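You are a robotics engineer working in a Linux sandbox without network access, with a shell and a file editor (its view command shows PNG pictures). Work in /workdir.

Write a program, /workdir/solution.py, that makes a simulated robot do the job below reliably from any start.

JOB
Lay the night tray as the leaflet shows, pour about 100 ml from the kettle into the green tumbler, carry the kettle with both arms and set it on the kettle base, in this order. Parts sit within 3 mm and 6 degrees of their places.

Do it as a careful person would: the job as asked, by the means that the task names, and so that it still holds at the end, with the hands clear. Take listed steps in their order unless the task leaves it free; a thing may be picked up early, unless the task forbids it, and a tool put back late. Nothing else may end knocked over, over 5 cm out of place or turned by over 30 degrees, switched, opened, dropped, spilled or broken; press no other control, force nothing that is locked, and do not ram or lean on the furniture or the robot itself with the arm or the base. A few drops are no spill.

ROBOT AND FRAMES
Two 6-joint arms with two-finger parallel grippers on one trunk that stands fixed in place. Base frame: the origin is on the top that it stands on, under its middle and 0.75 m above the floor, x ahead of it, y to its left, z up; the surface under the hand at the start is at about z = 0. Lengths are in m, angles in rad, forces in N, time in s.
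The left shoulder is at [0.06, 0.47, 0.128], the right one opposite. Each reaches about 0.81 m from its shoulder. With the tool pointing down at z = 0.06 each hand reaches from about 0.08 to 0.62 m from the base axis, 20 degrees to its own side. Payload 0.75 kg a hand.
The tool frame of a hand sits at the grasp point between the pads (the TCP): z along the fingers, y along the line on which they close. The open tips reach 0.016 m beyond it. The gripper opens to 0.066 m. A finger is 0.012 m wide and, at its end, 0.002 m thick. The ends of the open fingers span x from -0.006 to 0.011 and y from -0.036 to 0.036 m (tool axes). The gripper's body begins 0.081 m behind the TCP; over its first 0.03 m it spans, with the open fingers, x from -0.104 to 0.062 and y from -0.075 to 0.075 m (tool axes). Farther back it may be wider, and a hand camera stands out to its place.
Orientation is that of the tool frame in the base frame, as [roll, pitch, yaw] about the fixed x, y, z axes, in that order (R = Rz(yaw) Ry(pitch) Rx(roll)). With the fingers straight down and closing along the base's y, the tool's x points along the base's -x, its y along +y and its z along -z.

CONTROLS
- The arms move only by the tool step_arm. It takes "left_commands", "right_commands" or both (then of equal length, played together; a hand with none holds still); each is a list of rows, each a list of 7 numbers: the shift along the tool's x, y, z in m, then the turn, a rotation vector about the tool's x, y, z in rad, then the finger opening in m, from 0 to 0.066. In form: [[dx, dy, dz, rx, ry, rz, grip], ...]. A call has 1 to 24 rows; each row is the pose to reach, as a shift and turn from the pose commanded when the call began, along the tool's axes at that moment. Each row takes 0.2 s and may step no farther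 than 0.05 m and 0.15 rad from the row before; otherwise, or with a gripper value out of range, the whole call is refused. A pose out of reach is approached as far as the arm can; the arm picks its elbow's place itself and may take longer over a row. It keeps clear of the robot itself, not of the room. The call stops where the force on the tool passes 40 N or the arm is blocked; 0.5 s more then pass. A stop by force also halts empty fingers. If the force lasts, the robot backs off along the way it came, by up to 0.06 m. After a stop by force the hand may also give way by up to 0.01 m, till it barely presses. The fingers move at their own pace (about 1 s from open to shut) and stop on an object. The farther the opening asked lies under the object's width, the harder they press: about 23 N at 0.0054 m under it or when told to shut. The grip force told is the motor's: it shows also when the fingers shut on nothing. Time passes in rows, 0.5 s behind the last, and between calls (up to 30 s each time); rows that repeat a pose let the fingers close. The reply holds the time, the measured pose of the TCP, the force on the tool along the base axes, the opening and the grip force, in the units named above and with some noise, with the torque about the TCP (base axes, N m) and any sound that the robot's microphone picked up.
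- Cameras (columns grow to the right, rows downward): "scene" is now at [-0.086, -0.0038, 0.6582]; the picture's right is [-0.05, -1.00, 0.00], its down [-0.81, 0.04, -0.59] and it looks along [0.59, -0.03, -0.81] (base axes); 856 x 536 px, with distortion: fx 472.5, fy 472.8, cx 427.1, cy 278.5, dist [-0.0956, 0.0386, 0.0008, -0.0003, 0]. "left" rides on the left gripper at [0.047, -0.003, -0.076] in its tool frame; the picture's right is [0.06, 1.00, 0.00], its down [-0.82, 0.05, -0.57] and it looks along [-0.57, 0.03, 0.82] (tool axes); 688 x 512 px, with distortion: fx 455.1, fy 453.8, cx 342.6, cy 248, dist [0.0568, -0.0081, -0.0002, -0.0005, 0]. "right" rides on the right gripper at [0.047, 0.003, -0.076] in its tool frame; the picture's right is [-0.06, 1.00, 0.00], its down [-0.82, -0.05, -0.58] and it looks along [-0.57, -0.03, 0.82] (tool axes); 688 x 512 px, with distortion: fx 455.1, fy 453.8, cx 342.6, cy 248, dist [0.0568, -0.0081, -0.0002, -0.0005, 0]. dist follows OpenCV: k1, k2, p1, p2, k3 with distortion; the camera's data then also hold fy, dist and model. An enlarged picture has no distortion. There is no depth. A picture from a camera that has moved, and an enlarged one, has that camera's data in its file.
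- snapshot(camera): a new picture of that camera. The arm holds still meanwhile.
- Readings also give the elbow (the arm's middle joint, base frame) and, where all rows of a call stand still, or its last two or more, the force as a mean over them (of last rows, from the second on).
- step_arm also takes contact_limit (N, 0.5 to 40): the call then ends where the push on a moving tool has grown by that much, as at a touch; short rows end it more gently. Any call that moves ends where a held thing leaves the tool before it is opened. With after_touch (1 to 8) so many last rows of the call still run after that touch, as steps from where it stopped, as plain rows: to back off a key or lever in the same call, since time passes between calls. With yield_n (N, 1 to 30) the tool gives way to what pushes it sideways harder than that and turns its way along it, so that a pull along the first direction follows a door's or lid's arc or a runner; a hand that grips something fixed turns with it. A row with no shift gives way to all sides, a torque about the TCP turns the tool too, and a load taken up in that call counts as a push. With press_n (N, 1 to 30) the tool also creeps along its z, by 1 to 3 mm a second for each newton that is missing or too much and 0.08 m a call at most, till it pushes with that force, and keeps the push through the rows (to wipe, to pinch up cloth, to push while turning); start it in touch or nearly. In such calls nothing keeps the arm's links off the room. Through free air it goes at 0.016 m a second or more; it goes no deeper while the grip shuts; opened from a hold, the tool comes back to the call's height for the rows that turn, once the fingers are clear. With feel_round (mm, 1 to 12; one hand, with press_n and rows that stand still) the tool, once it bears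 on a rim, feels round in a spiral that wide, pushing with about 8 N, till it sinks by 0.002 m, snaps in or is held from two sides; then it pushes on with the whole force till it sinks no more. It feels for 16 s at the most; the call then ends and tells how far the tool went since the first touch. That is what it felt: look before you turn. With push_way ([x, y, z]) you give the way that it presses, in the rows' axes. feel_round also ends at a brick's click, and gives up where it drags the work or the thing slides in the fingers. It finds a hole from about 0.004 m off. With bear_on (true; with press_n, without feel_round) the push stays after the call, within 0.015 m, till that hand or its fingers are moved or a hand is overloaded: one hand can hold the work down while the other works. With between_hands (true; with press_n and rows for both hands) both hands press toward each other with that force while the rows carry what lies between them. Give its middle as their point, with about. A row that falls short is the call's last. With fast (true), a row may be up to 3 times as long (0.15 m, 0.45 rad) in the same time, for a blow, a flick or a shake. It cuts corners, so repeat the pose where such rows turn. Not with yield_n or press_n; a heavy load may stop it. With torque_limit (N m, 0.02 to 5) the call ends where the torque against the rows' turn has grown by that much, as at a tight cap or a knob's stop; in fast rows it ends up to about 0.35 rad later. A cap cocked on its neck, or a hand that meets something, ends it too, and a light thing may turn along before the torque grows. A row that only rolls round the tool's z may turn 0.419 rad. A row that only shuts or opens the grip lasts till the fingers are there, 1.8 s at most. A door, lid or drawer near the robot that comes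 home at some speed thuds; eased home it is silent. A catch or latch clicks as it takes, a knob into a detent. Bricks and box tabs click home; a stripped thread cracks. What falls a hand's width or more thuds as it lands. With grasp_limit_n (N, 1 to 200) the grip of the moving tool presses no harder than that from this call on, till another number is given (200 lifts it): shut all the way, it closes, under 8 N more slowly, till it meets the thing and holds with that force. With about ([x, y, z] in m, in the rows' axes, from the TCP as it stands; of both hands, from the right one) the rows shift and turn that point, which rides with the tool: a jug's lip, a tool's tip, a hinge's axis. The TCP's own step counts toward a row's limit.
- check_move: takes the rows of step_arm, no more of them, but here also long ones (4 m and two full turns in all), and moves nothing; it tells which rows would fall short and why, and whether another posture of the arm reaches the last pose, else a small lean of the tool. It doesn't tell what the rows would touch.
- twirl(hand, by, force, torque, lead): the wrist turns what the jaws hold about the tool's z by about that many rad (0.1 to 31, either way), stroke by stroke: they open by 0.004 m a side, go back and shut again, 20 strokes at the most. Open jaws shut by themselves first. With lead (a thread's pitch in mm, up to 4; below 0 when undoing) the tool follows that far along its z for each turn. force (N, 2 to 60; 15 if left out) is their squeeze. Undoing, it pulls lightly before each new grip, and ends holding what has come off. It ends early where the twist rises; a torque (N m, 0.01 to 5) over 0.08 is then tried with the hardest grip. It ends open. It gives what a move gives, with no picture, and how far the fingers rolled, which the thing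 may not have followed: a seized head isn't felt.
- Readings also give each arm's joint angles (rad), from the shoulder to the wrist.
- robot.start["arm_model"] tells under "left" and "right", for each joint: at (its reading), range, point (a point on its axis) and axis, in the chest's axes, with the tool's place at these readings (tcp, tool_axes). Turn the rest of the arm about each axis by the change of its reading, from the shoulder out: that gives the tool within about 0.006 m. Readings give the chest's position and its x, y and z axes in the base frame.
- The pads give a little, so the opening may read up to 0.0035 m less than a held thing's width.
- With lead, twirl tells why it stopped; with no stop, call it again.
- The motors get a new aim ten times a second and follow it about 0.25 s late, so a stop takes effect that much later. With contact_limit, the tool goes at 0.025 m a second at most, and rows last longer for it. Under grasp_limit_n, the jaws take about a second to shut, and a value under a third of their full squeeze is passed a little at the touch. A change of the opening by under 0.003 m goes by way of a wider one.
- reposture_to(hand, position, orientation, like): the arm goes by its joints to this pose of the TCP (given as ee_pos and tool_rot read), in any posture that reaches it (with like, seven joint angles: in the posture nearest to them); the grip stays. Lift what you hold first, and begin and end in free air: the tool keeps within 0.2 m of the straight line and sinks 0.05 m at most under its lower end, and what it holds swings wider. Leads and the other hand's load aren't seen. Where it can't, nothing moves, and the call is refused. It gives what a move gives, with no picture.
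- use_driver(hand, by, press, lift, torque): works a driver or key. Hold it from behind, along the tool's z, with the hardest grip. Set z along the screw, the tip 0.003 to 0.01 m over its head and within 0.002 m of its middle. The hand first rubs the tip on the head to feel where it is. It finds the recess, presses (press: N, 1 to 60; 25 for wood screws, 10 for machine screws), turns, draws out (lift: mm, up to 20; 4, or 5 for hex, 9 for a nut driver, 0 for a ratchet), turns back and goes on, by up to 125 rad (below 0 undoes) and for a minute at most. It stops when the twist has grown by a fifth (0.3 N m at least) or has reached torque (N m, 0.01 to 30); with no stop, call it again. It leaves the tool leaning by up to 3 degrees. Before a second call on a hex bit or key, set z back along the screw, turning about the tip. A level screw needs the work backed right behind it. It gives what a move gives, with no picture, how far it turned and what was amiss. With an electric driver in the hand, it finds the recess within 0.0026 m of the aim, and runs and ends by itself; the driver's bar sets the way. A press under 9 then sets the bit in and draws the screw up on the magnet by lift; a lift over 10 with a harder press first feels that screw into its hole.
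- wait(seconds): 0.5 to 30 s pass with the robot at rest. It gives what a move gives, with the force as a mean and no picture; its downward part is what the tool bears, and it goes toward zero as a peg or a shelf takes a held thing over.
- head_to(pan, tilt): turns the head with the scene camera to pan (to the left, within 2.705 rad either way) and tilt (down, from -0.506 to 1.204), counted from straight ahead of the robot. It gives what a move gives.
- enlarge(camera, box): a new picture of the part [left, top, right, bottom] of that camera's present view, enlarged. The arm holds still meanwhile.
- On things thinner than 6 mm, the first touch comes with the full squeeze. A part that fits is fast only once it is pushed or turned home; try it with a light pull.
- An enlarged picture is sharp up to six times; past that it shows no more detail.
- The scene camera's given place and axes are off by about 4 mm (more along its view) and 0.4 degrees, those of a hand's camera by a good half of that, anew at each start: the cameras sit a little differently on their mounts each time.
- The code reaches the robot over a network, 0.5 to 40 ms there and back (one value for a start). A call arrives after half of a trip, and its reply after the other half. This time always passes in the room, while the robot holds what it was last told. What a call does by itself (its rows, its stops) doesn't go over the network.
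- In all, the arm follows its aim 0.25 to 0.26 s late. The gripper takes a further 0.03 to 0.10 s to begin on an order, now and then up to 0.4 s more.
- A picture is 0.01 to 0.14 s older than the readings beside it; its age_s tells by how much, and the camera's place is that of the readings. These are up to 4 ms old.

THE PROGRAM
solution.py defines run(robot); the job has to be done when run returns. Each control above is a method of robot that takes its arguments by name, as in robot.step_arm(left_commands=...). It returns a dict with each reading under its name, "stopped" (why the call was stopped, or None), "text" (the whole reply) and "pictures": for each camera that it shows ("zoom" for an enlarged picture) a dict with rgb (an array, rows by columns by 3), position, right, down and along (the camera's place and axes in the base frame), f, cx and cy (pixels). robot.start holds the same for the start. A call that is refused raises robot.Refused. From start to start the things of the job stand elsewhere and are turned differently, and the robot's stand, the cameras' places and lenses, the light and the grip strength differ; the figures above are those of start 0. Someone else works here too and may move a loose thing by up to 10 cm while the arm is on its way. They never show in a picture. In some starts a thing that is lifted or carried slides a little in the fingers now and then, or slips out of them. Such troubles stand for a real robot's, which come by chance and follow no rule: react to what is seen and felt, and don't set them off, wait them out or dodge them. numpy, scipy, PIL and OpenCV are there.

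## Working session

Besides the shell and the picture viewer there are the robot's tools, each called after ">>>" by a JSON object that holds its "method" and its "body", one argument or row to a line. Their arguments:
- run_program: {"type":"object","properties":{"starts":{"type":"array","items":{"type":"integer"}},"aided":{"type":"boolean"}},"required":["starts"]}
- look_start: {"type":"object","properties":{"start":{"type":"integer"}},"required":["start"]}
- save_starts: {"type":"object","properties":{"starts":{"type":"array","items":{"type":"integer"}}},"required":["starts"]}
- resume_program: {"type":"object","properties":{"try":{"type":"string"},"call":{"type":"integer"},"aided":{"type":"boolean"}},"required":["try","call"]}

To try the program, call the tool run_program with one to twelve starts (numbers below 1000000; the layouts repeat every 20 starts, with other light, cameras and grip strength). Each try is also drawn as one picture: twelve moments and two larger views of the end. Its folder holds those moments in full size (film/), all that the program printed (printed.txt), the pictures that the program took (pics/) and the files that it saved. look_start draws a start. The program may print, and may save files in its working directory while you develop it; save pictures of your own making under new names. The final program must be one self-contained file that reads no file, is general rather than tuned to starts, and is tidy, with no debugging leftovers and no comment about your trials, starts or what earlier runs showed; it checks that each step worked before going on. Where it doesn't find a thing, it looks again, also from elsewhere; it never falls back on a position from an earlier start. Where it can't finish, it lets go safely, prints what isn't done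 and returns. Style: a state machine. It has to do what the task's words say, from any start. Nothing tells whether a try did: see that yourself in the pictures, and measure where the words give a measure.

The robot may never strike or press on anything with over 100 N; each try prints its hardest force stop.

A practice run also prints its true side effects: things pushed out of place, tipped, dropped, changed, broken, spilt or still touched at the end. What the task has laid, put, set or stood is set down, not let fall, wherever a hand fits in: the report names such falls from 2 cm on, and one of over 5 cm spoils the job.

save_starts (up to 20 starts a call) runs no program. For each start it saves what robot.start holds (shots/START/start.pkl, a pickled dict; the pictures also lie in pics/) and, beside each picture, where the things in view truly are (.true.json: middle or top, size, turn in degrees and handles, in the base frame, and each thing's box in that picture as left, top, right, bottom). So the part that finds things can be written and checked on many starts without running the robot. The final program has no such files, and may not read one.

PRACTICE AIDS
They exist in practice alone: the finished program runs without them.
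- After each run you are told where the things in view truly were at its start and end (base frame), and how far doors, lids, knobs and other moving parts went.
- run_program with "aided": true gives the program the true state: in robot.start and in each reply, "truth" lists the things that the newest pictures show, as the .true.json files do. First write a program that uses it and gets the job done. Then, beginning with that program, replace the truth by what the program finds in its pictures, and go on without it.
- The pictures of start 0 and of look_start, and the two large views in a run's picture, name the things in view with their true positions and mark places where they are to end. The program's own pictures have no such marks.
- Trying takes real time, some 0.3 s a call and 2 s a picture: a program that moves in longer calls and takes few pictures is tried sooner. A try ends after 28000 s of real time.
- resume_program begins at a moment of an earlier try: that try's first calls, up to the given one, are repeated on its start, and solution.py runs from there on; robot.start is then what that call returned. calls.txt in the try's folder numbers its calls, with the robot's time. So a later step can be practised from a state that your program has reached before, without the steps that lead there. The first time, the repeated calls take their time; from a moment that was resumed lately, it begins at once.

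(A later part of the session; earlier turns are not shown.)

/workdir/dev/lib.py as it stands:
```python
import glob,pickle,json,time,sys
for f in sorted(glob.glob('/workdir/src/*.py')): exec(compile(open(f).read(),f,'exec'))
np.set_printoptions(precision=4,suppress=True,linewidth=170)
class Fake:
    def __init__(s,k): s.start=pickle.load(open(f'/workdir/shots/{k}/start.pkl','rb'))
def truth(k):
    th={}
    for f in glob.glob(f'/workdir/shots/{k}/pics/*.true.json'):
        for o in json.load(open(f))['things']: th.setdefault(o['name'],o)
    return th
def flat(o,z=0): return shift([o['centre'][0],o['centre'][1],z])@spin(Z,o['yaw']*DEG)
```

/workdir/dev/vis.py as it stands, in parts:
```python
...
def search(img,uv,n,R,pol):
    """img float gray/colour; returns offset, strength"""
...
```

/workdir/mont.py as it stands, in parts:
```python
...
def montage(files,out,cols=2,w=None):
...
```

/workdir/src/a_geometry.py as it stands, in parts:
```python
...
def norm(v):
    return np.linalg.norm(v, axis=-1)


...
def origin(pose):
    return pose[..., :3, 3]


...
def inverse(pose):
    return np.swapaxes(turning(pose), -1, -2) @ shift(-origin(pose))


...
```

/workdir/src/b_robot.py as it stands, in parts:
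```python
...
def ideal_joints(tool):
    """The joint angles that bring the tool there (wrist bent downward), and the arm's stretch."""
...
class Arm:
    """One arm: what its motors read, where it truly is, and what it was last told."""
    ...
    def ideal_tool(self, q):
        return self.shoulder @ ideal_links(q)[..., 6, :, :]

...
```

>>> {"method": "resume_program", "body": {
  "try": "009_start9",
  "call": 134,
  "aided": true
}}

```text
start 9: the program crashed; ended at 156 s after 45 calls; force stops 0; side effects: kettle tipped; kettle is still touched; kettle does not stay where it was left; picture: runs/010_start9/film.png
truly, at the start (base frame, m): bamboo night tray middle [0.26, 0.16, 0.008], turned -90.0 degrees; green tumbler middle [0.304, -0.026, 0.063], turned -169.0 degrees; camomile tin middle [0.464, 0.047, 0.031], turned 31.0 degrees; mini honey jar middle [0.157, 0.08, 0.023], turned 143.0 degrees; card holder middle [0.225, -0.22, 0.023], turned -90.0 degrees; good night card middle [0.305, -0.22, 0.038], turned -90.0 degrees; kettle middle [0.482, 0.258, 0.108], turned -93.0 degrees; kettle base middle [0.483, 0.285, 0.012], turned -93.0 degrees; kettle switch middle [0.478, 0.184, 0.197], turned to 0.0 degrees (shut 0.0, open 14.0); kettle lid middle [0.484, 0.286, 0.192], turned to -0.0 degrees (shut 0.0, open 80.0); mug middle [0.26, -0.445, 0.043], turned -125.0 degrees; lid middle [0.535, -0.62, 0.21], turned -80.0 degrees; mug middle [0.3, -0.585, 0.043], turned -140.0 degrees; sugar pot middle [0.425, -0.545, 0.021], turned -90.0 degrees; still water bottle middle [0.535, -0.62, 0.107], turned -80.0 degrees; teaspoon middle [0.2, -0.645, 0.007], turned 94.0 degrees
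truly, at the end (base frame, m): bamboo night tray middle [0.26, 0.16, 0.008], turned -90.0 degrees; green tumbler middle [0.26, 0.234, 0.06], turned -174.0 degrees; camomile tin middle [0.464, 0.047, 0.031], turned 31.0 degrees; mini honey jar middle [0.157, 0.08, 0.023], turned 143.0 degrees; card holder middle [0.225, -0.22, 0.023], turned -90.0 degrees; good night card middle [0.305, -0.22, 0.038], turned -90.0 degrees; kettle middle [0.306, 0.161, 0.218], turned -55.0 degrees; kettle base middle [0.483, 0.286, 0.012], turned -93.0 degrees; kettle switch middle [0.275, 0.223, 0.311], turned to -0.0 degrees (shut 0.0, open 14.0); kettle lid middle [0.263, 0.239, 0.211], turned to -0.0 degrees (shut 0.0, open 80.0); glass middle [0.405, 0.444, 0.05], turned -70.0 degrees; kettle cord middle [0.592, 0.156, 0.004]; night board middle [0.265, -0.135, 0.011], turned -90.0 degrees; spray trigger middle [0.452, 0.596, 0.167], turned to -0.0 degrees (shut 0.0, open 20.0)
truly, parts that move: kettle switch turns from 0 (shut) to 14 (open) degrees: 0 at the start, 0 to 0 on the way, -0 at the end; kettle lid turns from 0 (shut) to 80 (open) degrees: -0 at the start, -0 to -0 on the way, -0 at the end; spray trigger turns from 0 (shut) to 20 (open) degrees: -0 at the start, -0 to -0 on the way, -0 at the end; hair dryer switch slides from 0 (shut) to 12 (open) mm: -0 at the start, -0 to -0 on the way, -0 at the end; left desk drawer slides from 0 (shut) to 350 (open) mm: 0 at the start, 0 to 0 on the way, 0 at the end; kettle socket switch turns from 0 (shut) to 14 (open) degrees: 14 at the start, 14 to 14 on the way, 14 at the end
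3, 0.11] 
       [(77, -65.0)] 
tilt t130.6 tilt 77.0 felt 76.0 miss [ 1. -0. -1.  1.  0.  1.] off [ 1.  4. -3.  3. -7. 12.] [0.23, 0.09] 
       [(78, -65.0)] 
tilt t132.9 tilt 78.0 felt 77.2 miss [ 0. -0. -0. -0.  0.  1.] off [ 1.  4. -3.  3. -7. 13.] [0.23, 0.08] 
       [(79, -66.0)] 
tilt t135.1 tilt 79.0 felt 78.5 miss [-0. -0. -0. -1. -0.  0.] off [ 1.  3. -3.  3. -7. 13.] [0.23, 0.06] 
       [(80, -66.0)] 
tilt t137.4 tilt 80.0 felt 79.3 miss [-0. -0. -1. -1.  0. -0.] off [ 1.  3. -4.  2. -7. 13.] [0.22, 0.05] 
       [(81, -65.0)] 
tilt t139.7 tilt 81.0 felt 80.2 miss [ 0. -0. -1.  0.  0.  0.] off [ 1.  3. -4.  2. -7. 13.] [0.2, 0.04] 
       [(82, -67.0)] 
tilt t142.1 tilt 82.0 felt 81.4 miss [ 1.  0. -0.  0.  1.  0.] off [ 2.  3. -5.  3. -7. 14.] [0.19, 0.02] 
       [(83, -69.0)] 
tilt t144.5 tilt 83.0 felt 82.0 miss [ 0. -1. -1. -1. -0.  1.] off [ 2.  3. -5.  2. -7. 14.] [0.17, 0.0] 
       [(84, -69.0)] 
tilt t146.8 tilt 84.0 felt 83.0 miss [ 0.  0. -1. -1.  0.  1.] off [ 2.  3. -6.  2. -7. 14.] [0.16, -0.01] 
       [(85, -70.0)] 
tilt t149.0 tilt 85.0 felt 84.1 miss [ 0. -0. -0. -0.  0.  1.] off [ 2.  3. -6.  2. -7. 15.] [0.14, -0.03] 
       [(86, -74.0)] 
tilt t151.3 tilt 86.0 felt 85.2 miss [-0.  0. -1. -1.  1.  1.] off [ 2.  3. -6.  1. -6. 15.] [0.13, -0.05] 
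       [(87, -81.0)] 
back t153.7 tilt 85.0 felt 83.4 miss [-2. -3.  6. -3. -2.  9.] off [ 1.  1. -2. -1. -7. 20.] [0.14, -0.03] 
back t155.0 tilt 82.0 felt 75.0 miss [ -4.  -5.   9. -10.  -3.  20.] off [-1. -2.  3. -7. -9. 32.] [0.2, 0.0] 
Traceback (most recent call last):
  File "solution.py", line 602, in run
    for th in np.arange(85,60,-3.):step(p.pose(np.array(th*DEG)),th*DEG,'back',step=.004)
                                   ~~~~^^^^^^^^^^^^^^^^^^^^^^^^^^^^^^^^^^^^^^^^^^^^^^^^^^
  File "solution.py", line 596, in step
    c.move(T,t,share,**kw);F=c.felt();g.note(tag,want=T,felt=F)
    ~~~~~~^^^^^^^^^^^^^^^^
  File "solution.py", line 522, in move
    self.rig.play(dict(zip(self.rig.arms, zip(*postures))))
    ~~~~~~~~~~~~~^^^^^^^^^^^^^^^^^^^^^^^^^^^^^^^^^^^^^^^^^^
  File "solution.py", line 373, in play
    raise Trouble(self.reply["stopped"])
<run_path>.Trouble: stopped in row 1 (right hand): the arm was blocked; the commanded pose is now the measured one
```

```bash
cd /workdir && cat runs/010_start9/printed.txt | head -40 && cat dev/show.py && python dev/show.py 010_start9 '.' 5 380 : 1.5; ls v
```

```text
tilt t121.4 tilt 73.0 felt 72.7 miss [-0. -1. -0. -0. -0.  0.] off [ 0.  4. -2.  3. -8. 11.] [0.24, 0.14] 
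       [(74, -65.0)] 
tilt t123.7 tilt 74.0 felt 73.7 miss [ 0.  1. -1.  0.  1. -1.] off [ 1.  4. -2.  3. -7. 11.] [0.23, 0.14] 
       [(75, -64.0)] 
tilt t126.0 tilt 75.0 felt 74.5 miss [-0. -0. -0. -0. -0.  0.] off [ 0.  4. -2.  2. -7. 11.] [0.23, 0.12] 
       [(76, -64.0)] 
tilt t128.4 tilt 76.0 felt 75.4 miss [0. 0. 0. 0. 0. 1.] off [ 1.  4. -2.  3. -7. 12.] [0.23, 0.11] 
       [(77, -65.0)] 
tilt t130.6 tilt 77.0 felt 76.0 miss [ 1. -0. -1.  1.  0.  1.] off [ 1.  4. -3.  3. -7. 12.] [0.23, 0.09] 
       [(78, -65.0)] 
tilt t132.9 tilt 78.0 felt 77.2 miss [ 0. -0. -0. -0.  0.  1.] off [ 1.  4. -3.  3. -7. 13.] [0.23, 0.08] 
       [(79, -66.0)] 
tilt t135.1 tilt 79.0 felt 78.5 miss [-0. -0. -0. -1. -0.  0.] off [ 1.  3. -3.  3. -7. 13.] [0.23, 0.06] 
       [(80, -66.0)] 
tilt t137.4 tilt 80.0 felt 79.3 miss [-0. -0. -1. -1.  0. -0.] off [ 1.  3. -4.  2. -7. 13.] [0.22, 0.05] 
       [(81, -65.0)] 
tilt t139.7 tilt 81.0 felt 80.2 miss [ 0. -0. -1.  0.  0.  0.] off [ 1.  3. -4.  2. -7. 13.] [0.2, 0.04] 
       [(82, -67.0)] 
tilt t142.1 tilt 82.0 felt 81.4 miss [ 1.  0. -0.  0.  1.  0.] off [ 2.  3. -5.  3. -7. 14.] [0.19, 0.02] 
       [(83, -69.0)] 
tilt t144.5 tilt 83.0 felt 82.0 miss [ 0. -1. -1. -1. -0.  1.] off [ 2.  3. -5.  2. -7. 14.] [0.17, 0.0] 
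       [(84, -69.0)] 
tilt t146.8 tilt 84.0 felt 83.0 miss [ 0.  0. -1. -1.  0.  1.] off [ 2.  3. -6.  2. -7. 14.] [0.16, -0.01] 
       [(85, -70.0)] 
tilt t149.0 tilt 85.0 felt 84.1 miss [ 0. -0. -0. -0.  0.  1.] off [ 2.  3. -6.  2. -7. 15.] [0.14, -0.03] 
       [(86, -74.0)] 
tilt t151.3 tilt 86.0 felt 85.2 miss [-0.  0. -1. -1.  1.  1.] off [ 2.  3. -6.  1. -6. 15.] [0.13, -0.05] 
       [(87, -81.0)] 
back t153.7 tilt 85.0 felt 83.4 miss [-2. -3.  6. -3. -2.  9.] off [ 1.  1. -2. -1. -7. 20.] [0.14, -0.03] 
back t155.0 tilt 82.0 felt 75.0 miss [ -4.  -5.   9. -10.  -3.  20.] off [-1. -2.  3. -7. -9. 32.] [0.2, 0.0] 
Traceback (most recent call last):
  File "solution.py", line 602, in run
    for th in np.arange(85,60,-3.):step(p.pose(np.array(th*DEG)),th*DEG,'back',step=.004)
                                   ~~~~^^^^^^^^^^^^^^^^^^^^^^^^^^^^^^^^^^^^^^^^^^^^^^^^^^
  File "solution.py", line 596, in step
    c.move(T,t,share,**kw);F=c.felt();g.note(tag,want=T,felt=F)
import sys,pickle,cv2,numpy as np,re
sys.path.insert(0,'/workdir');from mont import montage
# show.py run tagregex cols width [slice] [gain]
D=pickle.load(open(sys.argv[1]+'/data.pkl','rb'))
S=[(i,s) for i,s in enumerate(D['shots']) if re.search(sys.argv[2],s['tag']+':'+s['cam'])]
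if len(sys.argv)>5:S=eval('S['+sys.argv[5]+']')
gain=float(sys.argv[6]) if len(sys.argv)>6 else 1
ims=[]
for i,s in S:
    im=np.clip(s['pic']['rgb'][:,:,::-1]*gain,0,255).astype(np.uint8).copy();cv2.putText(im,f"{i} {s['tag']}",(5,25),0,.8,(0,255,255),2);ims.append(im)
montage(ims,'/workdir/v/a.png',int(sys.argv[3]),int(sys.argv[4]) or None);print(len(ims))
a.png
b.png
m0.png
m1.png
m2.png
m3.png
m4.pngTraceback (most recent call last):
  File "/workdir/dev/show.py", line 4, in <module>
    D=pickle.load(open(sys.argv[1]+'/data.pkl','rb'))
                  ~~~~^^^^^^^^^^^^^^^^^^^^^^^^^^^^^^
FileNotFoundError: [Errno 2] No such file or directory: '010_start9/data.pkl'
```

View /workdir/runs/010_start9/film.png

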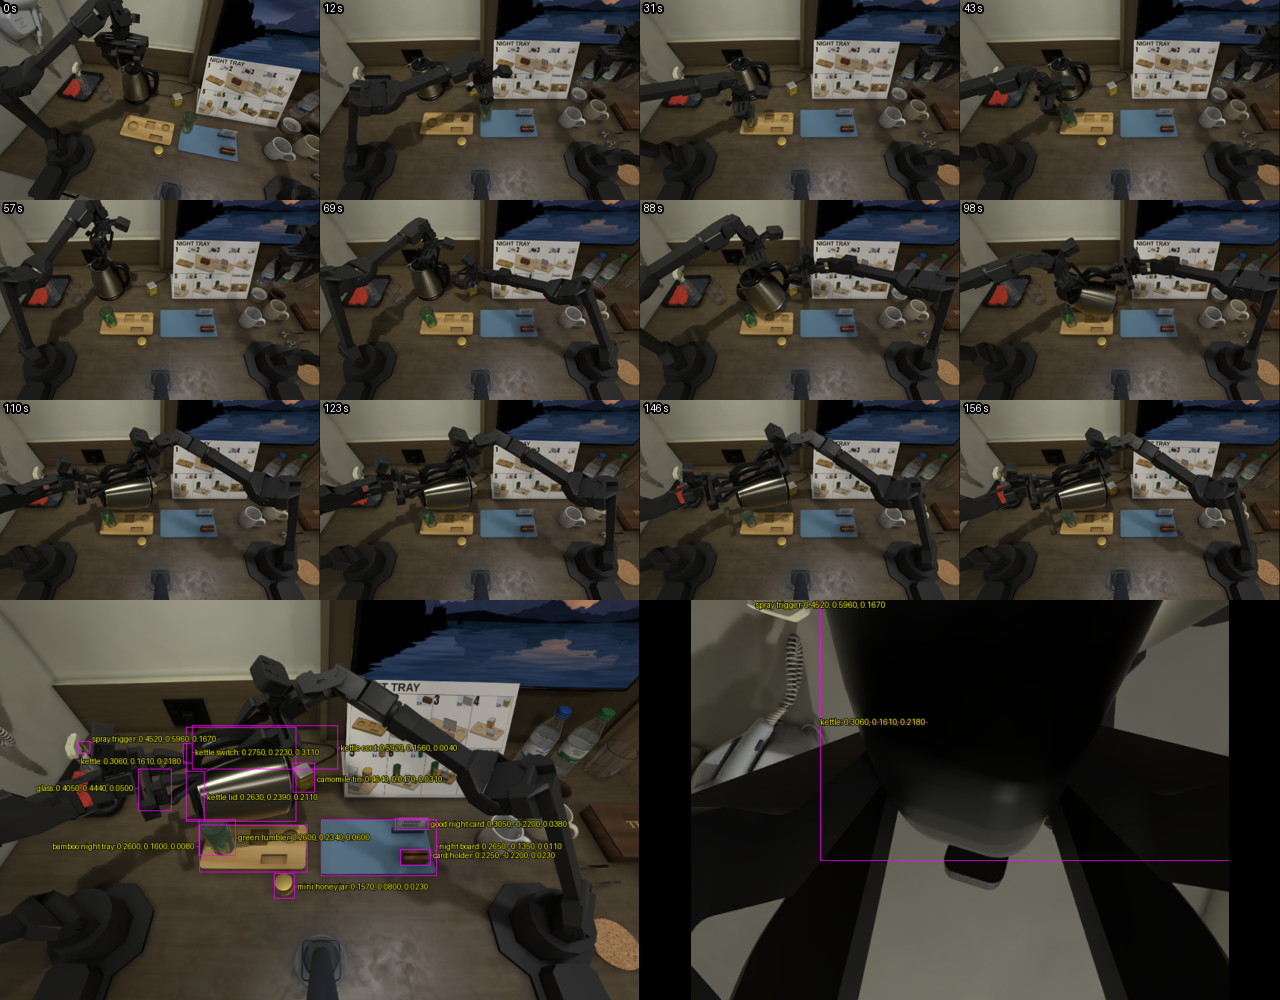

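```bash
cd /workdir && python dev/show.py runs/010_start9 '.' 5 380 : 1.8
```

```text
14
```

View /workdir/v/a.png

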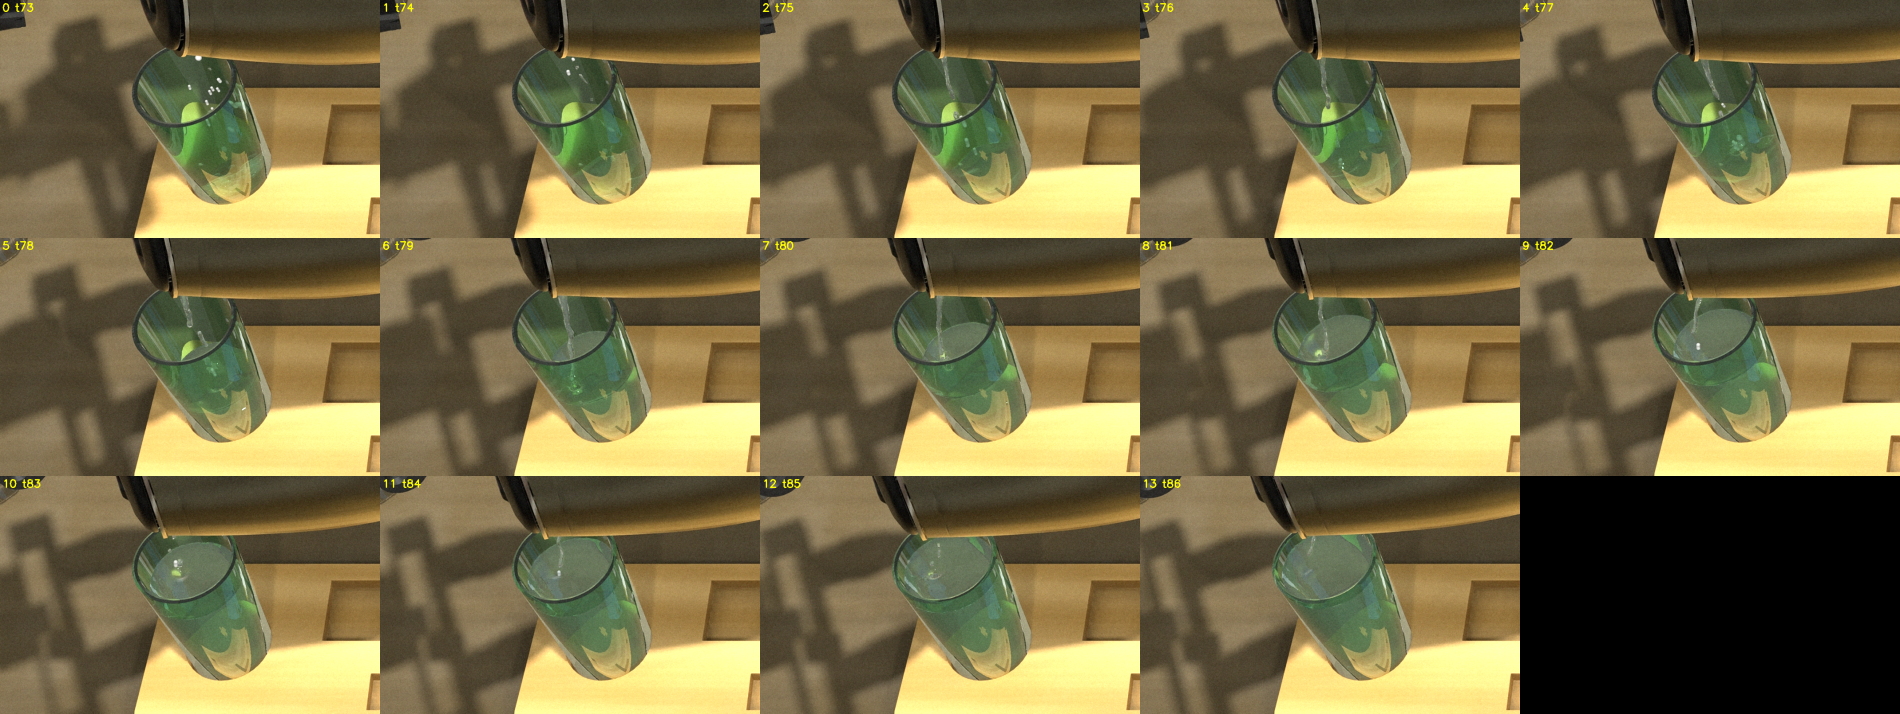

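```bash
cd /workdir && cat > dev/crop.py <<'E'
import sys,pickle,cv2,numpy as np,re
sys.path.insert(0,'/workdir');from mont import montage
# crop.py run tagregex cols slice x0 y0 x1 y1 gain
D=pickle.load(open(sys.argv[1]+'/data.pkl','rb'))
S=[(i,s) for i,s in enumerate(D['shots']) if re.search(sys.argv[2],s['tag']+':'+s['cam'])]
S=eval('S['+sys.argv[4]+']');x0,y0,x1,y1=map(int,sys.argv[5:9]);gain=float(sys.argv[9])
ims=[]
for i,s in S:
    im=np.clip(s['pic']['rgb'][y0:y1,x0:x1,::-1]*gain,0,255).astype(np.uint8).copy();cv2.putText(im,f"{i} {s['tag']}",(5,25),0,.8,(0,255,255),2);ims.append(im)
montage(ims,'/workdir/v/a.png',int(sys.argv[3]),None);print(len(ims),s['pic']['rgb'].shape)
E
python dev/crop.py runs/010_start9 . 4 :8 270 60 650 480 2.0; cp v/a.png v/b.png; python dev/show.py runs/009_start9 '^t[67]' 4 420 : 1.8
```

```text
8 (537, 856, 3)
7
```

View /workdir/v/b.png

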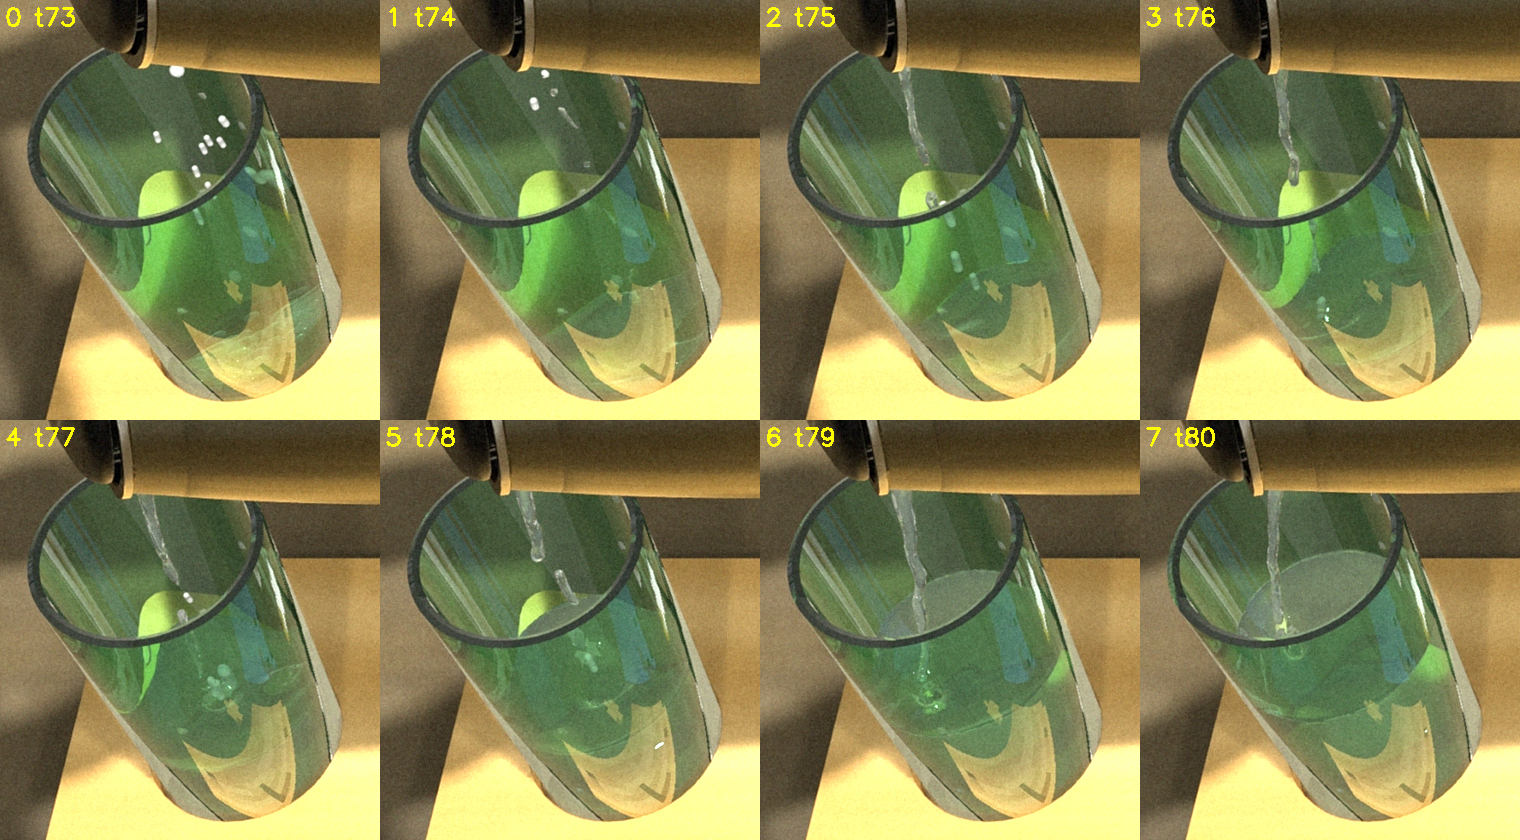

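View /workdir/v/a.png

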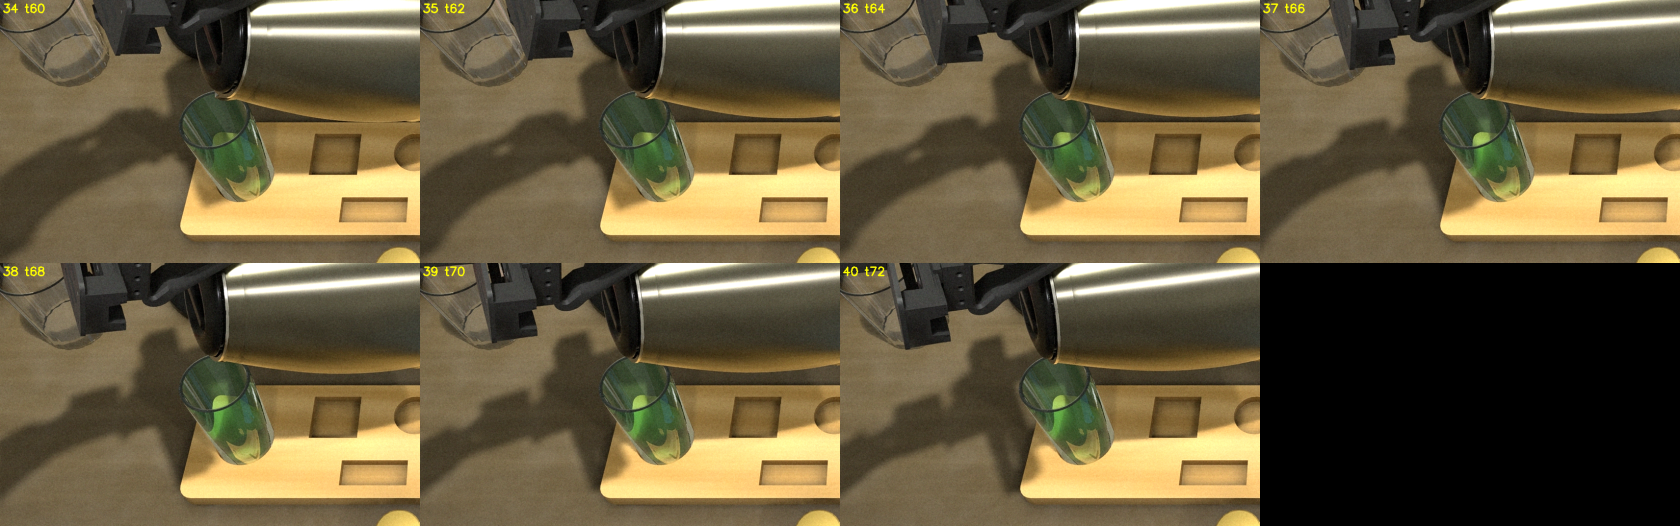

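```bash
cd /workdir
tail -5 runs/010_start9/calls.txt | cut -c1-600; python - <<'E'
import sys;sys.path.insert(0,'dev')
from lib import *
import pickle
np.set_printoptions(precision=1,suppress=True,linewidth=190)
for run,sl in(('009_start9',slice(-14,None)),('010_start9',slice(None))):
    D=pickle.load(open(f'runs/{run}/data.pkl','rb'))
    for L in D['log'][sl]:
        s=L['tag']
        for side in('left','right'):
            a=Arm(side);d=L['arms'][side];qc=ideal_joints(inverse(a.shoulder)@d['told'])[0]
            if side=='right':s+=f" |cmd-q {(qc-d['q'])*1e3} way {d['way'].astype(int)} tq {d['tq']} dp {(origin(d['told'])-origin(a.ideal_tool(d['q'])))*1e3} F {L['r'][side+'_contact_force']}"
        print(s)
E
```

```text
175 152.8 s wait
176 152.8 s enlarge
177 153.7 s step_arm
178 155.0 s step_arm
179 155.7 s step_arm
tilt |cmd-q [ -2.3 -56.9 -15.5   3.9   2.2 -13.5] way [ 1 -1 -1 -1 -1  1] tq [-0.2 12.7  6.8 -1.4 -0.6 -0. ] dp [-2.2 -4.  40. ] F [1.2, 6.4, -6.6]
tilt |cmd-q [ -4.2 -61.2 -19.7  -2.8   3.5  -3.6] way [ 1 -1 -1 -1 -1  1] tq [-0.2 13.   7.  -1.5 -0.6 -0. ] dp [-1.7 -5.  43.4] F [1.8, 7.4, -6.8]
tilt |cmd-q [ -3.8 -66.  -13.3   2.1  -2.4 -16.3] way [ 1 -1 -1 -1 -1  1] tq [-0.1 13.3  7.3 -1.5 -0.4  0. ] dp [-1.9 -5.9 44.4] F [1.8, 6.5, -7.4]
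tilt |cmd-q [ -4.5 -68.7  -9.7   9.6  -1.4 -13.3] way [ 1 -1 -1 -1 -1  1] tq [-0.1 13.6  7.5 -1.6 -0.3  0. ] dp [-2.4 -6.7 46. ] F [1.5, 7.0, -7.5]
tilt |cmd-q [ -5.3 -72.9  -9.5   9.   -2.8 -11.9] way [ 1 -1 -1 -1 -1  1] tq [-0.1 13.9  7.8 -1.6 -0.1  0. ] dp [-2.4 -7.8 48.6] F [2.3, 5.4, -7.5]
tilt |cmd-q [ -5.3 -71.8 -12.4  10.5  -4.5 -11. ] way [ 1 -1 -1 -1 -1  1] tq [-0.1 14.2  8.  -1.7  0.1  0. ] dp [-2.3 -7.8 49.6] F [1.7, 6.4, -8.1]
tilt |cmd-q [ -5.5 -25.5 -14.8   6.6  -1.9  -6.5] way [ 1  1 -1 -1 -1  1] tq [-0.1 14.5  8.3 -1.7  0.3  0. ] dp [ 1.9 -2.6 22.6] F [-4.4, -1.2, -7.8]
tilt |cmd-q [ -7.  -26.3 -19.    2.9   2.7  -2.1] way [ 1  1 -1 -1  1  1] tq [-0.1 14.8  8.5 -1.7  0.5  0. ] dp [ 2.1 -3.4 24.3] F [-4.6, -1.3, -8.2]
tilt |cmd-q [ -7.  -26.1 -19.9   6.2   3.2   1.9] way [ 1  1 -1 -1  1  1] tq [-0.2 15.2  8.7 -1.7  0.7  0. ] dp [ 1.7 -3.4 25. ] F [-5.5, -2.5, -9.6]
tilt |cmd-q [ -7.4 -27.5 -21.6   5.4   1.6  -2.8] way [ 1  1 -1 -1  1  1] tq [-0.2 15.6  8.9 -1.7  0.9  0. ] dp [ 2.1 -3.7 26.7] F [-5.7, -1.0, -10.1]
tilt |cmd-q [ -8.  -26.5 -24.5   9.4   3.6  -3.2] way [ 1  1 -1 -1  1  1] tq [-0.3 15.9  9.1 -1.7  1.2 -0. ] dp [ 1.7 -3.8 27.7] F [-6.7, -2.5, -10.7]
tilt |cmd-q [ -5.7 -30.  -21.3   6.   -1.   -3.1] way [ 1  1 -1 -1  1  1] tq [-0.4 16.3  9.2 -1.7  1.4  0. ] dp [ 0.7 -4.1 28.6] F [-6.3, -4.3, -11.7]
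tilt |cmd-q [ -6.2 -30.4 -23.    6.3  -0.5  -0.6] way [ 1  1 -1 -1  1  1] tq [-0.5 16.7  9.3 -1.7  1.5  0. ] dp [ 0.7 -4.5 29.7] F [-7.2, -6.2, -12.3]
tilt |cmd-q [ -6.8 -24.6 -32.8   9.2   2.7   2.4] way [ 1  1 -1 -1  1  1] tq [-0.6 17.1  9.4 -1.7  1.7  0. ] dp [ 0.8 -4.  30.1] F [-7.8, -8.7, -13.4]
tilt |cmd-q [ -7.8 -33.7 -14.2  30.5  -6.6 -15.9] way [ 1  1 -1  1  1 -1] tq [-0.7 17.4  9.5 -1.7  1.8  0. ] dp [-1.4 -4.4 31.3] F [-7.5, -8.8, -14.3]
tilt |cmd-q [ -5.1 -33.7 -13.1  24.  -12.2 -21.2] way [ 1  1 -1  1  1 -1] tq [-0.8 17.5  9.6 -1.8  1.8 -0. ] dp [-1.5 -3.8 30.9] F [-5.3, -3.7, -11.7]
tilt |cmd-q [ -4.1 -35.  -13.6  24.6  -9.8 -19.4] way [ 1  1 -1  1  1 -1] tq [-0.8 17.7  9.6 -1.9  1.8  0. ] dp [-2.6 -4.1 31.8] F [0.8, 3.3, -7.8]
tilt |cmd-q [ -5.2 -28.1 -29.2  25.8  -0.4 -18.1] way [ 1  1 -1  1  1 -1] tq [-0.9 17.8  9.7 -1.9  1.8  0. ] dp [-2.5 -3.8 33.1] F [-3.9, -1.0, -10.7]
tilt |cmd-q [ -4.9 -26.3 -34.3  24.3   0.3 -16.4] way [ 1  1 -1  1  1 -1] tq [-1.  17.9  9.8 -2.   1.8 -0. ] dp [-2.3 -3.7 33.9] F [-4.9, -3.1, -11.4]
tilt |cmd-q [ -5.1 -26.1 -35.8  29.7   2.2 -20.2] way [ 1  1 -1  1  1 -1] tq [-1.1 18.1  9.8 -2.   1.8  0. ] dp [-3.2 -3.8 34.9] F [-7.6, -8.3, -14.9]
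tilt |cmd-q [ -3.4 -30.7 -28.2  28.8  -1.6 -20.2] way [ 1  1 -1  1  1 -1] tq [-1.1 18.3  9.9 -2.1  1.8  0. ] dp [-4.3 -4.3 35.1] F [-7.2, -7.0, -14.1]
tilt |cmd-q [ -2.8 -35.4 -16.8  36.5  -8.4 -29. ] way [ 1  1 -1  1  1 -1] tq [-1.2 18.5  9.9 -2.2  1.9 -0. ] dp [-5.3 -4.3 35.1] F [-7.6, -8.3, -15.6]
tilt |cmd-q [ -1.  -35.9 -18.4  30.6 -10.4 -21.5] way [ 1  1 -1  1  1 -1] tq [-1.3 18.6  9.9 -2.2  1.8 -0. ] dp [-5.4 -4.2 35.8] F [-7.1, -10.2, -14.6]
tilt |cmd-q [ -0.2 -30.3 -30.6  27.5  -5.1 -16.1] way [ 1  1 -1  1  1 -1] tq [-1.4 18.7  9.9 -2.3  1.8 -0. ] dp [-5.8 -3.8 36.3] F [-7.1, -9.0, -14.6]
tilt |cmd-q [  0.3 -36.3 -21.8  30.4  -6.3 -20.6] way [ 1  1 -1  1  1 -1] tq [-1.5 18.9  9.9 -2.3  1.9  0. ] dp [-7.  -4.8 37.2] F [-6.7, -7.2, -14.6]
tilt |cmd-q [  2.2 -31.6 -32.7  26.2  -2.2 -16. ] way [ 1  1 -1  1  1 -1] tq [-1.6 19.  10.  -2.4  1.9 -0. ] dp [-7.8 -4.4 37.7] F [-7.0, -11.0, -15.1]
tilt |cmd-q [  2.4 -32.  -33.   32.   -2.9 -15.6] way [ 1  1 -1  1  1 -1] tq [-1.7 19.2 10.  -2.4  1.9  0. ] dp [-8.7 -4.5 38.9] F [-4.2, -3.5, -13.4]
tilt |cmd-q [  4.4 -31.8 -32.8  33.8  -4.3 -10.4] way [ 1  1 -1  1  1  1] tq [-1.8 19.3  9.9 -2.5  1.9  0. ] dp [-10.2  -4.2  39.1] F [-6.8, -9.9, -15.8]
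back |cmd-q [   7.4 -105.2   -7.    15.8  -13.4    1.6] way [ 1 -1  1 -1 -1  1] tq [-1.7 19.3 10.  -2.4  1.9  0. ] dp [-16.8 -16.1  75. ] F [12.2, 12.7, -4.6]
back |cmd-q [  15.5 -130.1   -7.3    8.6   -9.1   14.7] way [ 1 -1  1 -1 -1  1] tq [-1.4 19.1  9.9 -2.3  1.8 -0. ] dp [-23.8 -18.   89.5] F [19.7, 19.4, 2.1]
```

```bash
cd /workdir && tail -22 runs/009_start9/printed.txt | cut -c1-220; tail -4 runs/009_start9/calls.txt; cat dev/lib.py dev/dry.py; python - <<'E'
import sys;sys.path.insert(0,'dev')
from lib import *
import pickle
np.set_printoptions(precision=1,suppress=True,linewidth=190)
rows={j:[] for j in range(6)}
for run in('008_start9','009_start9','010_start9'):
    D=pickle.load(open(f'runs/{run}/data.pkl','rb'))
    for L in D['log']:
        for side in('left','right'):
            a=Arm(side);d=L['arms'][side];qc=ideal_joints(inverse(a.shoulder)@d['told'])[0]
            for j in range(6):rows[j].append((d['tq'][j],d['way'][j],(qc-d['q'])[j]*1e3,side=='left',norm(d['load'])>0))
for j in range(6):
    r=np.unique(np.array(rows[j]),axis=0)
    A=np.c_[-r[:,0],r[:,1],r[:,1]*abs(r[:,0])];c=np.linalg.lstsq(A,r[:,2],rcond=None)[0];print(j,len(r),c,(A@c-r[:,2]).std())
    if j in(1,2):
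        for w in(-1,1):
            s=r[r[:,1]==w];print('  way',w,' '.join(f"{t:.1f}{'L' if l else 'R'}{'*' if ld else ''}:{e:.0f}" for t,_,e,l,ld in s[::max(1,len(s)//36)]))
E
```

```text
[{'name': 'green tumbler', 'centre': [0.26, 0.234, 0.06], 'size': [0.059, 0.058, 0.11], 'yaw': -174.0, 'tilt': 0, 'foot_top_z': [0.005, 0.115]}] 
[{'name': 'green tumbler', 'centre': [0.26, 0.234, 0.06], 'size': [0.059, 0.058, 0.11], 'yaw': -174.0, 'tilt': 0, 'foot_top_z': [0.005, 0.115]}] 
Traceback (most recent call last):
  File "solution.py", line 610, in run
    kettle(robot,rig,g)
    ~~~~~~^^^^^^^^^^^^^
  File "solution.py", line 638, in kettle
    for t in (th-10,30,20):step(p.pose(np.array(t*DEG)),t*DEG,'back')
                           ~~~~^^^^^^^^^^^^^^^^^^^^^^^^^^^^^^^^^^^^^^
  File "solution.py", line 623, in step
    c.move(T,t,share,**kw);F=c.felt();g.note(tag,want=T,felt=F)
    ~~~~~~^^^^^^^^^^^^^^^^
  File "solution.py", line 522, in move
    self.rig.play(dict(zip(self.rig.arms, zip(*postures))))
    ~~~~~~~~~~~~~^^^^^^^^^^^^^^^^^^^^^^^^^^^^^^^^^^^^^^^^^^
  File "solution.py", line 373, in play
    raise Trouble(self.reply["stopped"])
<run_path>.Trouble: stopped in row 5 (right hand): the arm was blocked; the commanded pose is now the measured one
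132 117.3 s enlarge
133 118.9 s wait
134 118.9 s enlarge
135 120.4 s step_arm
import glob,pickle,json,time,sys
for f in sorted(glob.glob('/workdir/src/*.py')): exec(compile(open(f).read(),f,'exec'))
np.set_printoptions(precision=4,suppress=True,linewidth=170)
class Fake:
    def __init__(s,k): s.start=pickle.load(open(f'/workdir/shots/{k}/start.pkl','rb'))
def truth(k):
    th={}
    for f in glob.glob(f'/workdir/shots/{k}/pics/*.true.json'):
        for o in json.load(open(f))['things']: th.setdefault(o['name'],o)
    return th
def flat(o,z=0): return shift([o['centre'][0],o['centre'][1],z])@spin(Z,o['yaw']*DEG)
# kinematic stand-in for the robot: checks a program's moves without physics
class Dry:
    class Refused(Exception):pass
    def __init__(s,k):
        s.start=pickle.load(open(f'/workdir/shots/{k}/start.pkl','rb'));s.r=dict(s.start,stopped=None,text='head pan'+' '*30);s.arms={h:Arm(h) for h in('left','right')}
        for a in s.arms.values():a.read(s.r)
    def put(s,h,T):
        a=s.arms[h];a.reading=T;q=ideal_joints(inverse(a.shoulder)@T)[0]
        s.r=dict(s.r);s.r[h+'_ee_pos']=origin(T);s.r[h+'_tool_rot']=Rotation.from_matrix(T[:3,:3]).as_euler('xyz');s.r[h+'_joint angles']=np.insert(q*[a.sign,1,1,a.sign,1,a.sign],2,0)
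    def reposture_to(s,hand,position,orientation,like): s.put(hand,shift(position)@spin(Rotation.from_euler('xyz',orientation).as_rotvec()));return s.r
    def step_arm(s,**kw):
        for h in s.arms:
            if h+'_commands' in kw:
                R=np.array(kw[h+'_commands']);assert len(R)<=24;d=np.diff(np.vstack([np.zeros(7),R]),axis=0);assert norm(d[:,:3]).max()<.05 and norm(d[:,3:6]).max()<.15,d
                s.put(h,s.arms[h].reading@twist(R[-1,:6]))
        return s.r
    def wait(s,seconds):return s.r
    def head_to(s,pan,tilt):return s.r
    def snapshot(s,camera):return dict(pictures=s.start['pictures'],truth=[])
    def enlarge(s,camera,box):return dict(pictures={'zoom':s.start['pictures']['scene']},truth=[])
0 153 [ 2.9  4.5 -2.6] 7.843180370302103
1 153 [3.1 1.5 1.6] 11.477485223347744
  way -1 0.9L*:-6 1.1L*:-6 1.3L*:-8 1.6L*:-13 1.9L*:-16 2.2L*:-19 2.5L*:-20 2.8L*:-19 3.5L*:-26 4.2L*:-27 5.0L*:-31 5.4L*:-35 6.1L*:-41 6.9L*:-45 7.6L*:-45 8.4L*:-46 9.1L*:-48 9.8L*:-48 10.1R*:-54 10.3L:-33 10.3R*:-53 10.4R*:-60 10.5R*:-51 10.7R*:-59 10.8R*:-52 11.0R*:-53 11.1R*:-59 11.2L:-45 11.3L*:-54 11.5L*:-52 11.8R*:-58 12.3L*:-42 12.7R*:-57 13.0R*:-61 13.3L*:-56 13.8R*:-58 13.9R*:-56 13.9R*:-46 14.1L*:-61 14.7L*:-59 19.3R*:-105
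  way 1 1.0L*:-0 2.6R:-8 2.6R:-13 2.6R:-13 2.6R:-14 2.7R:-15 2.7R:-16 2.7R:-16 2.7R:-17 2.7R:-17 2.7R:-18 5.1L:-3 5.6L:0 5.7L:-5 5.7L:-7 10.4L:-0 11.1R*:-14 11.2L:-7 11.3L:-1 11.4L:-5 11.6R*:-13 12.1R*:-11 12.7R:-7 14.3L*:-5 14.8R*:-26 15.3L*:-11 15.3L*:-15 15.9R*:-26 16.7R*:-30 17.4R*:-34 17.7R*:-35 17.9R*:-26 18.3R*:-31 18.6R*:-36 18.9R*:-36 19.2R*:-32
2 153 [1.5 1.5 1.2] 6.654991426266217
  way -1 4.4L:-12 4.7L:20 5.0L:-17 5.0L:-22 5.0L:-22 5.0L:-19 5.3L:-21 5.3L:-18 5.4R*:-12 5.5R*:-13 5.5L*:-19 5.5R*:-22 5.6R*:-18 5.7R:-18 5.7L*:-28 5.7R*:-17 5.8R*:-14 5.9R:-26 5.9R*:-15 6.1R*:-14 6.2R*:-15 6.2R*:-32 6.3R*:-18 6.4L*:-16 6.5R*:-18 6.5R*:-37 6.6R*:-19 6.6R*:-17 6.7R*:-22 6.7R*:-42 6.8R*:-16 7.0R*:-20 7.3R*:-13 7.5R*:-10 7.8R*:-10 7.9L*:-30 8.0R*:-12 8.3R*:-15 8.4L*:-38 8.4L*:-30 8.5R*:-19 8.5L*:-37 8.6L*:-29 8.7R*:-20 8.9R*:-22 9.1R*:-24 9.2R*:-21 9.3R*:-23 9.4R*:-33 9.5R*:-14 9.6R*:-13 9.6R*:-14 9.7R*:-29 9.8R*:-34 9.8R*:-36 9.9R*:-28 9.9R*:-17 9.9R*:-18 9.9R*:-33 9.9R*:-31 9.9R*:-22 10.0R*:-33 10.0R*:-33
  way 1 4.4L:9 4.5L:7 4.5L:3 4.5L:0 4.6R:-6 4.6R:-5 4.6R:-5 4.6R:-5 4.6R:-5 4.6R:-4 4.6R:-4 4.6R:-4 4.6R:-5 4.6R:-4 4.9L:-6 4.9L:-8 5.0L:1 5.1L:1 5.2L:-0 5.5L*:5 5.6L*:5 5.6L*:5 5.8L*:4 5.8R*:4 6.0L*:5 6.0L*:4 6.2L*:5 6.3L*:4 6.4R*:-4 6.6L*:3 6.9L*:2 7.3L*:1 7.6L*:5 7.9L*:-2 8.2L*:-0 8.5L*:-9 8.7L*:-10 8.9L*:-2 9.1L*:8 9.3L*:0 9.5L*:-3 9.6L*:-6 9.7L*:-6 9.8L*:-3 9.9R*:-7
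3 153 [ 8.3 -0.9  4.7] 6.966787427049036
4 153 [ 3.8  4.5 -0.3] 4.5207729636425915
5 153 [0.  1.5 0. ] 12.802829980907056
```

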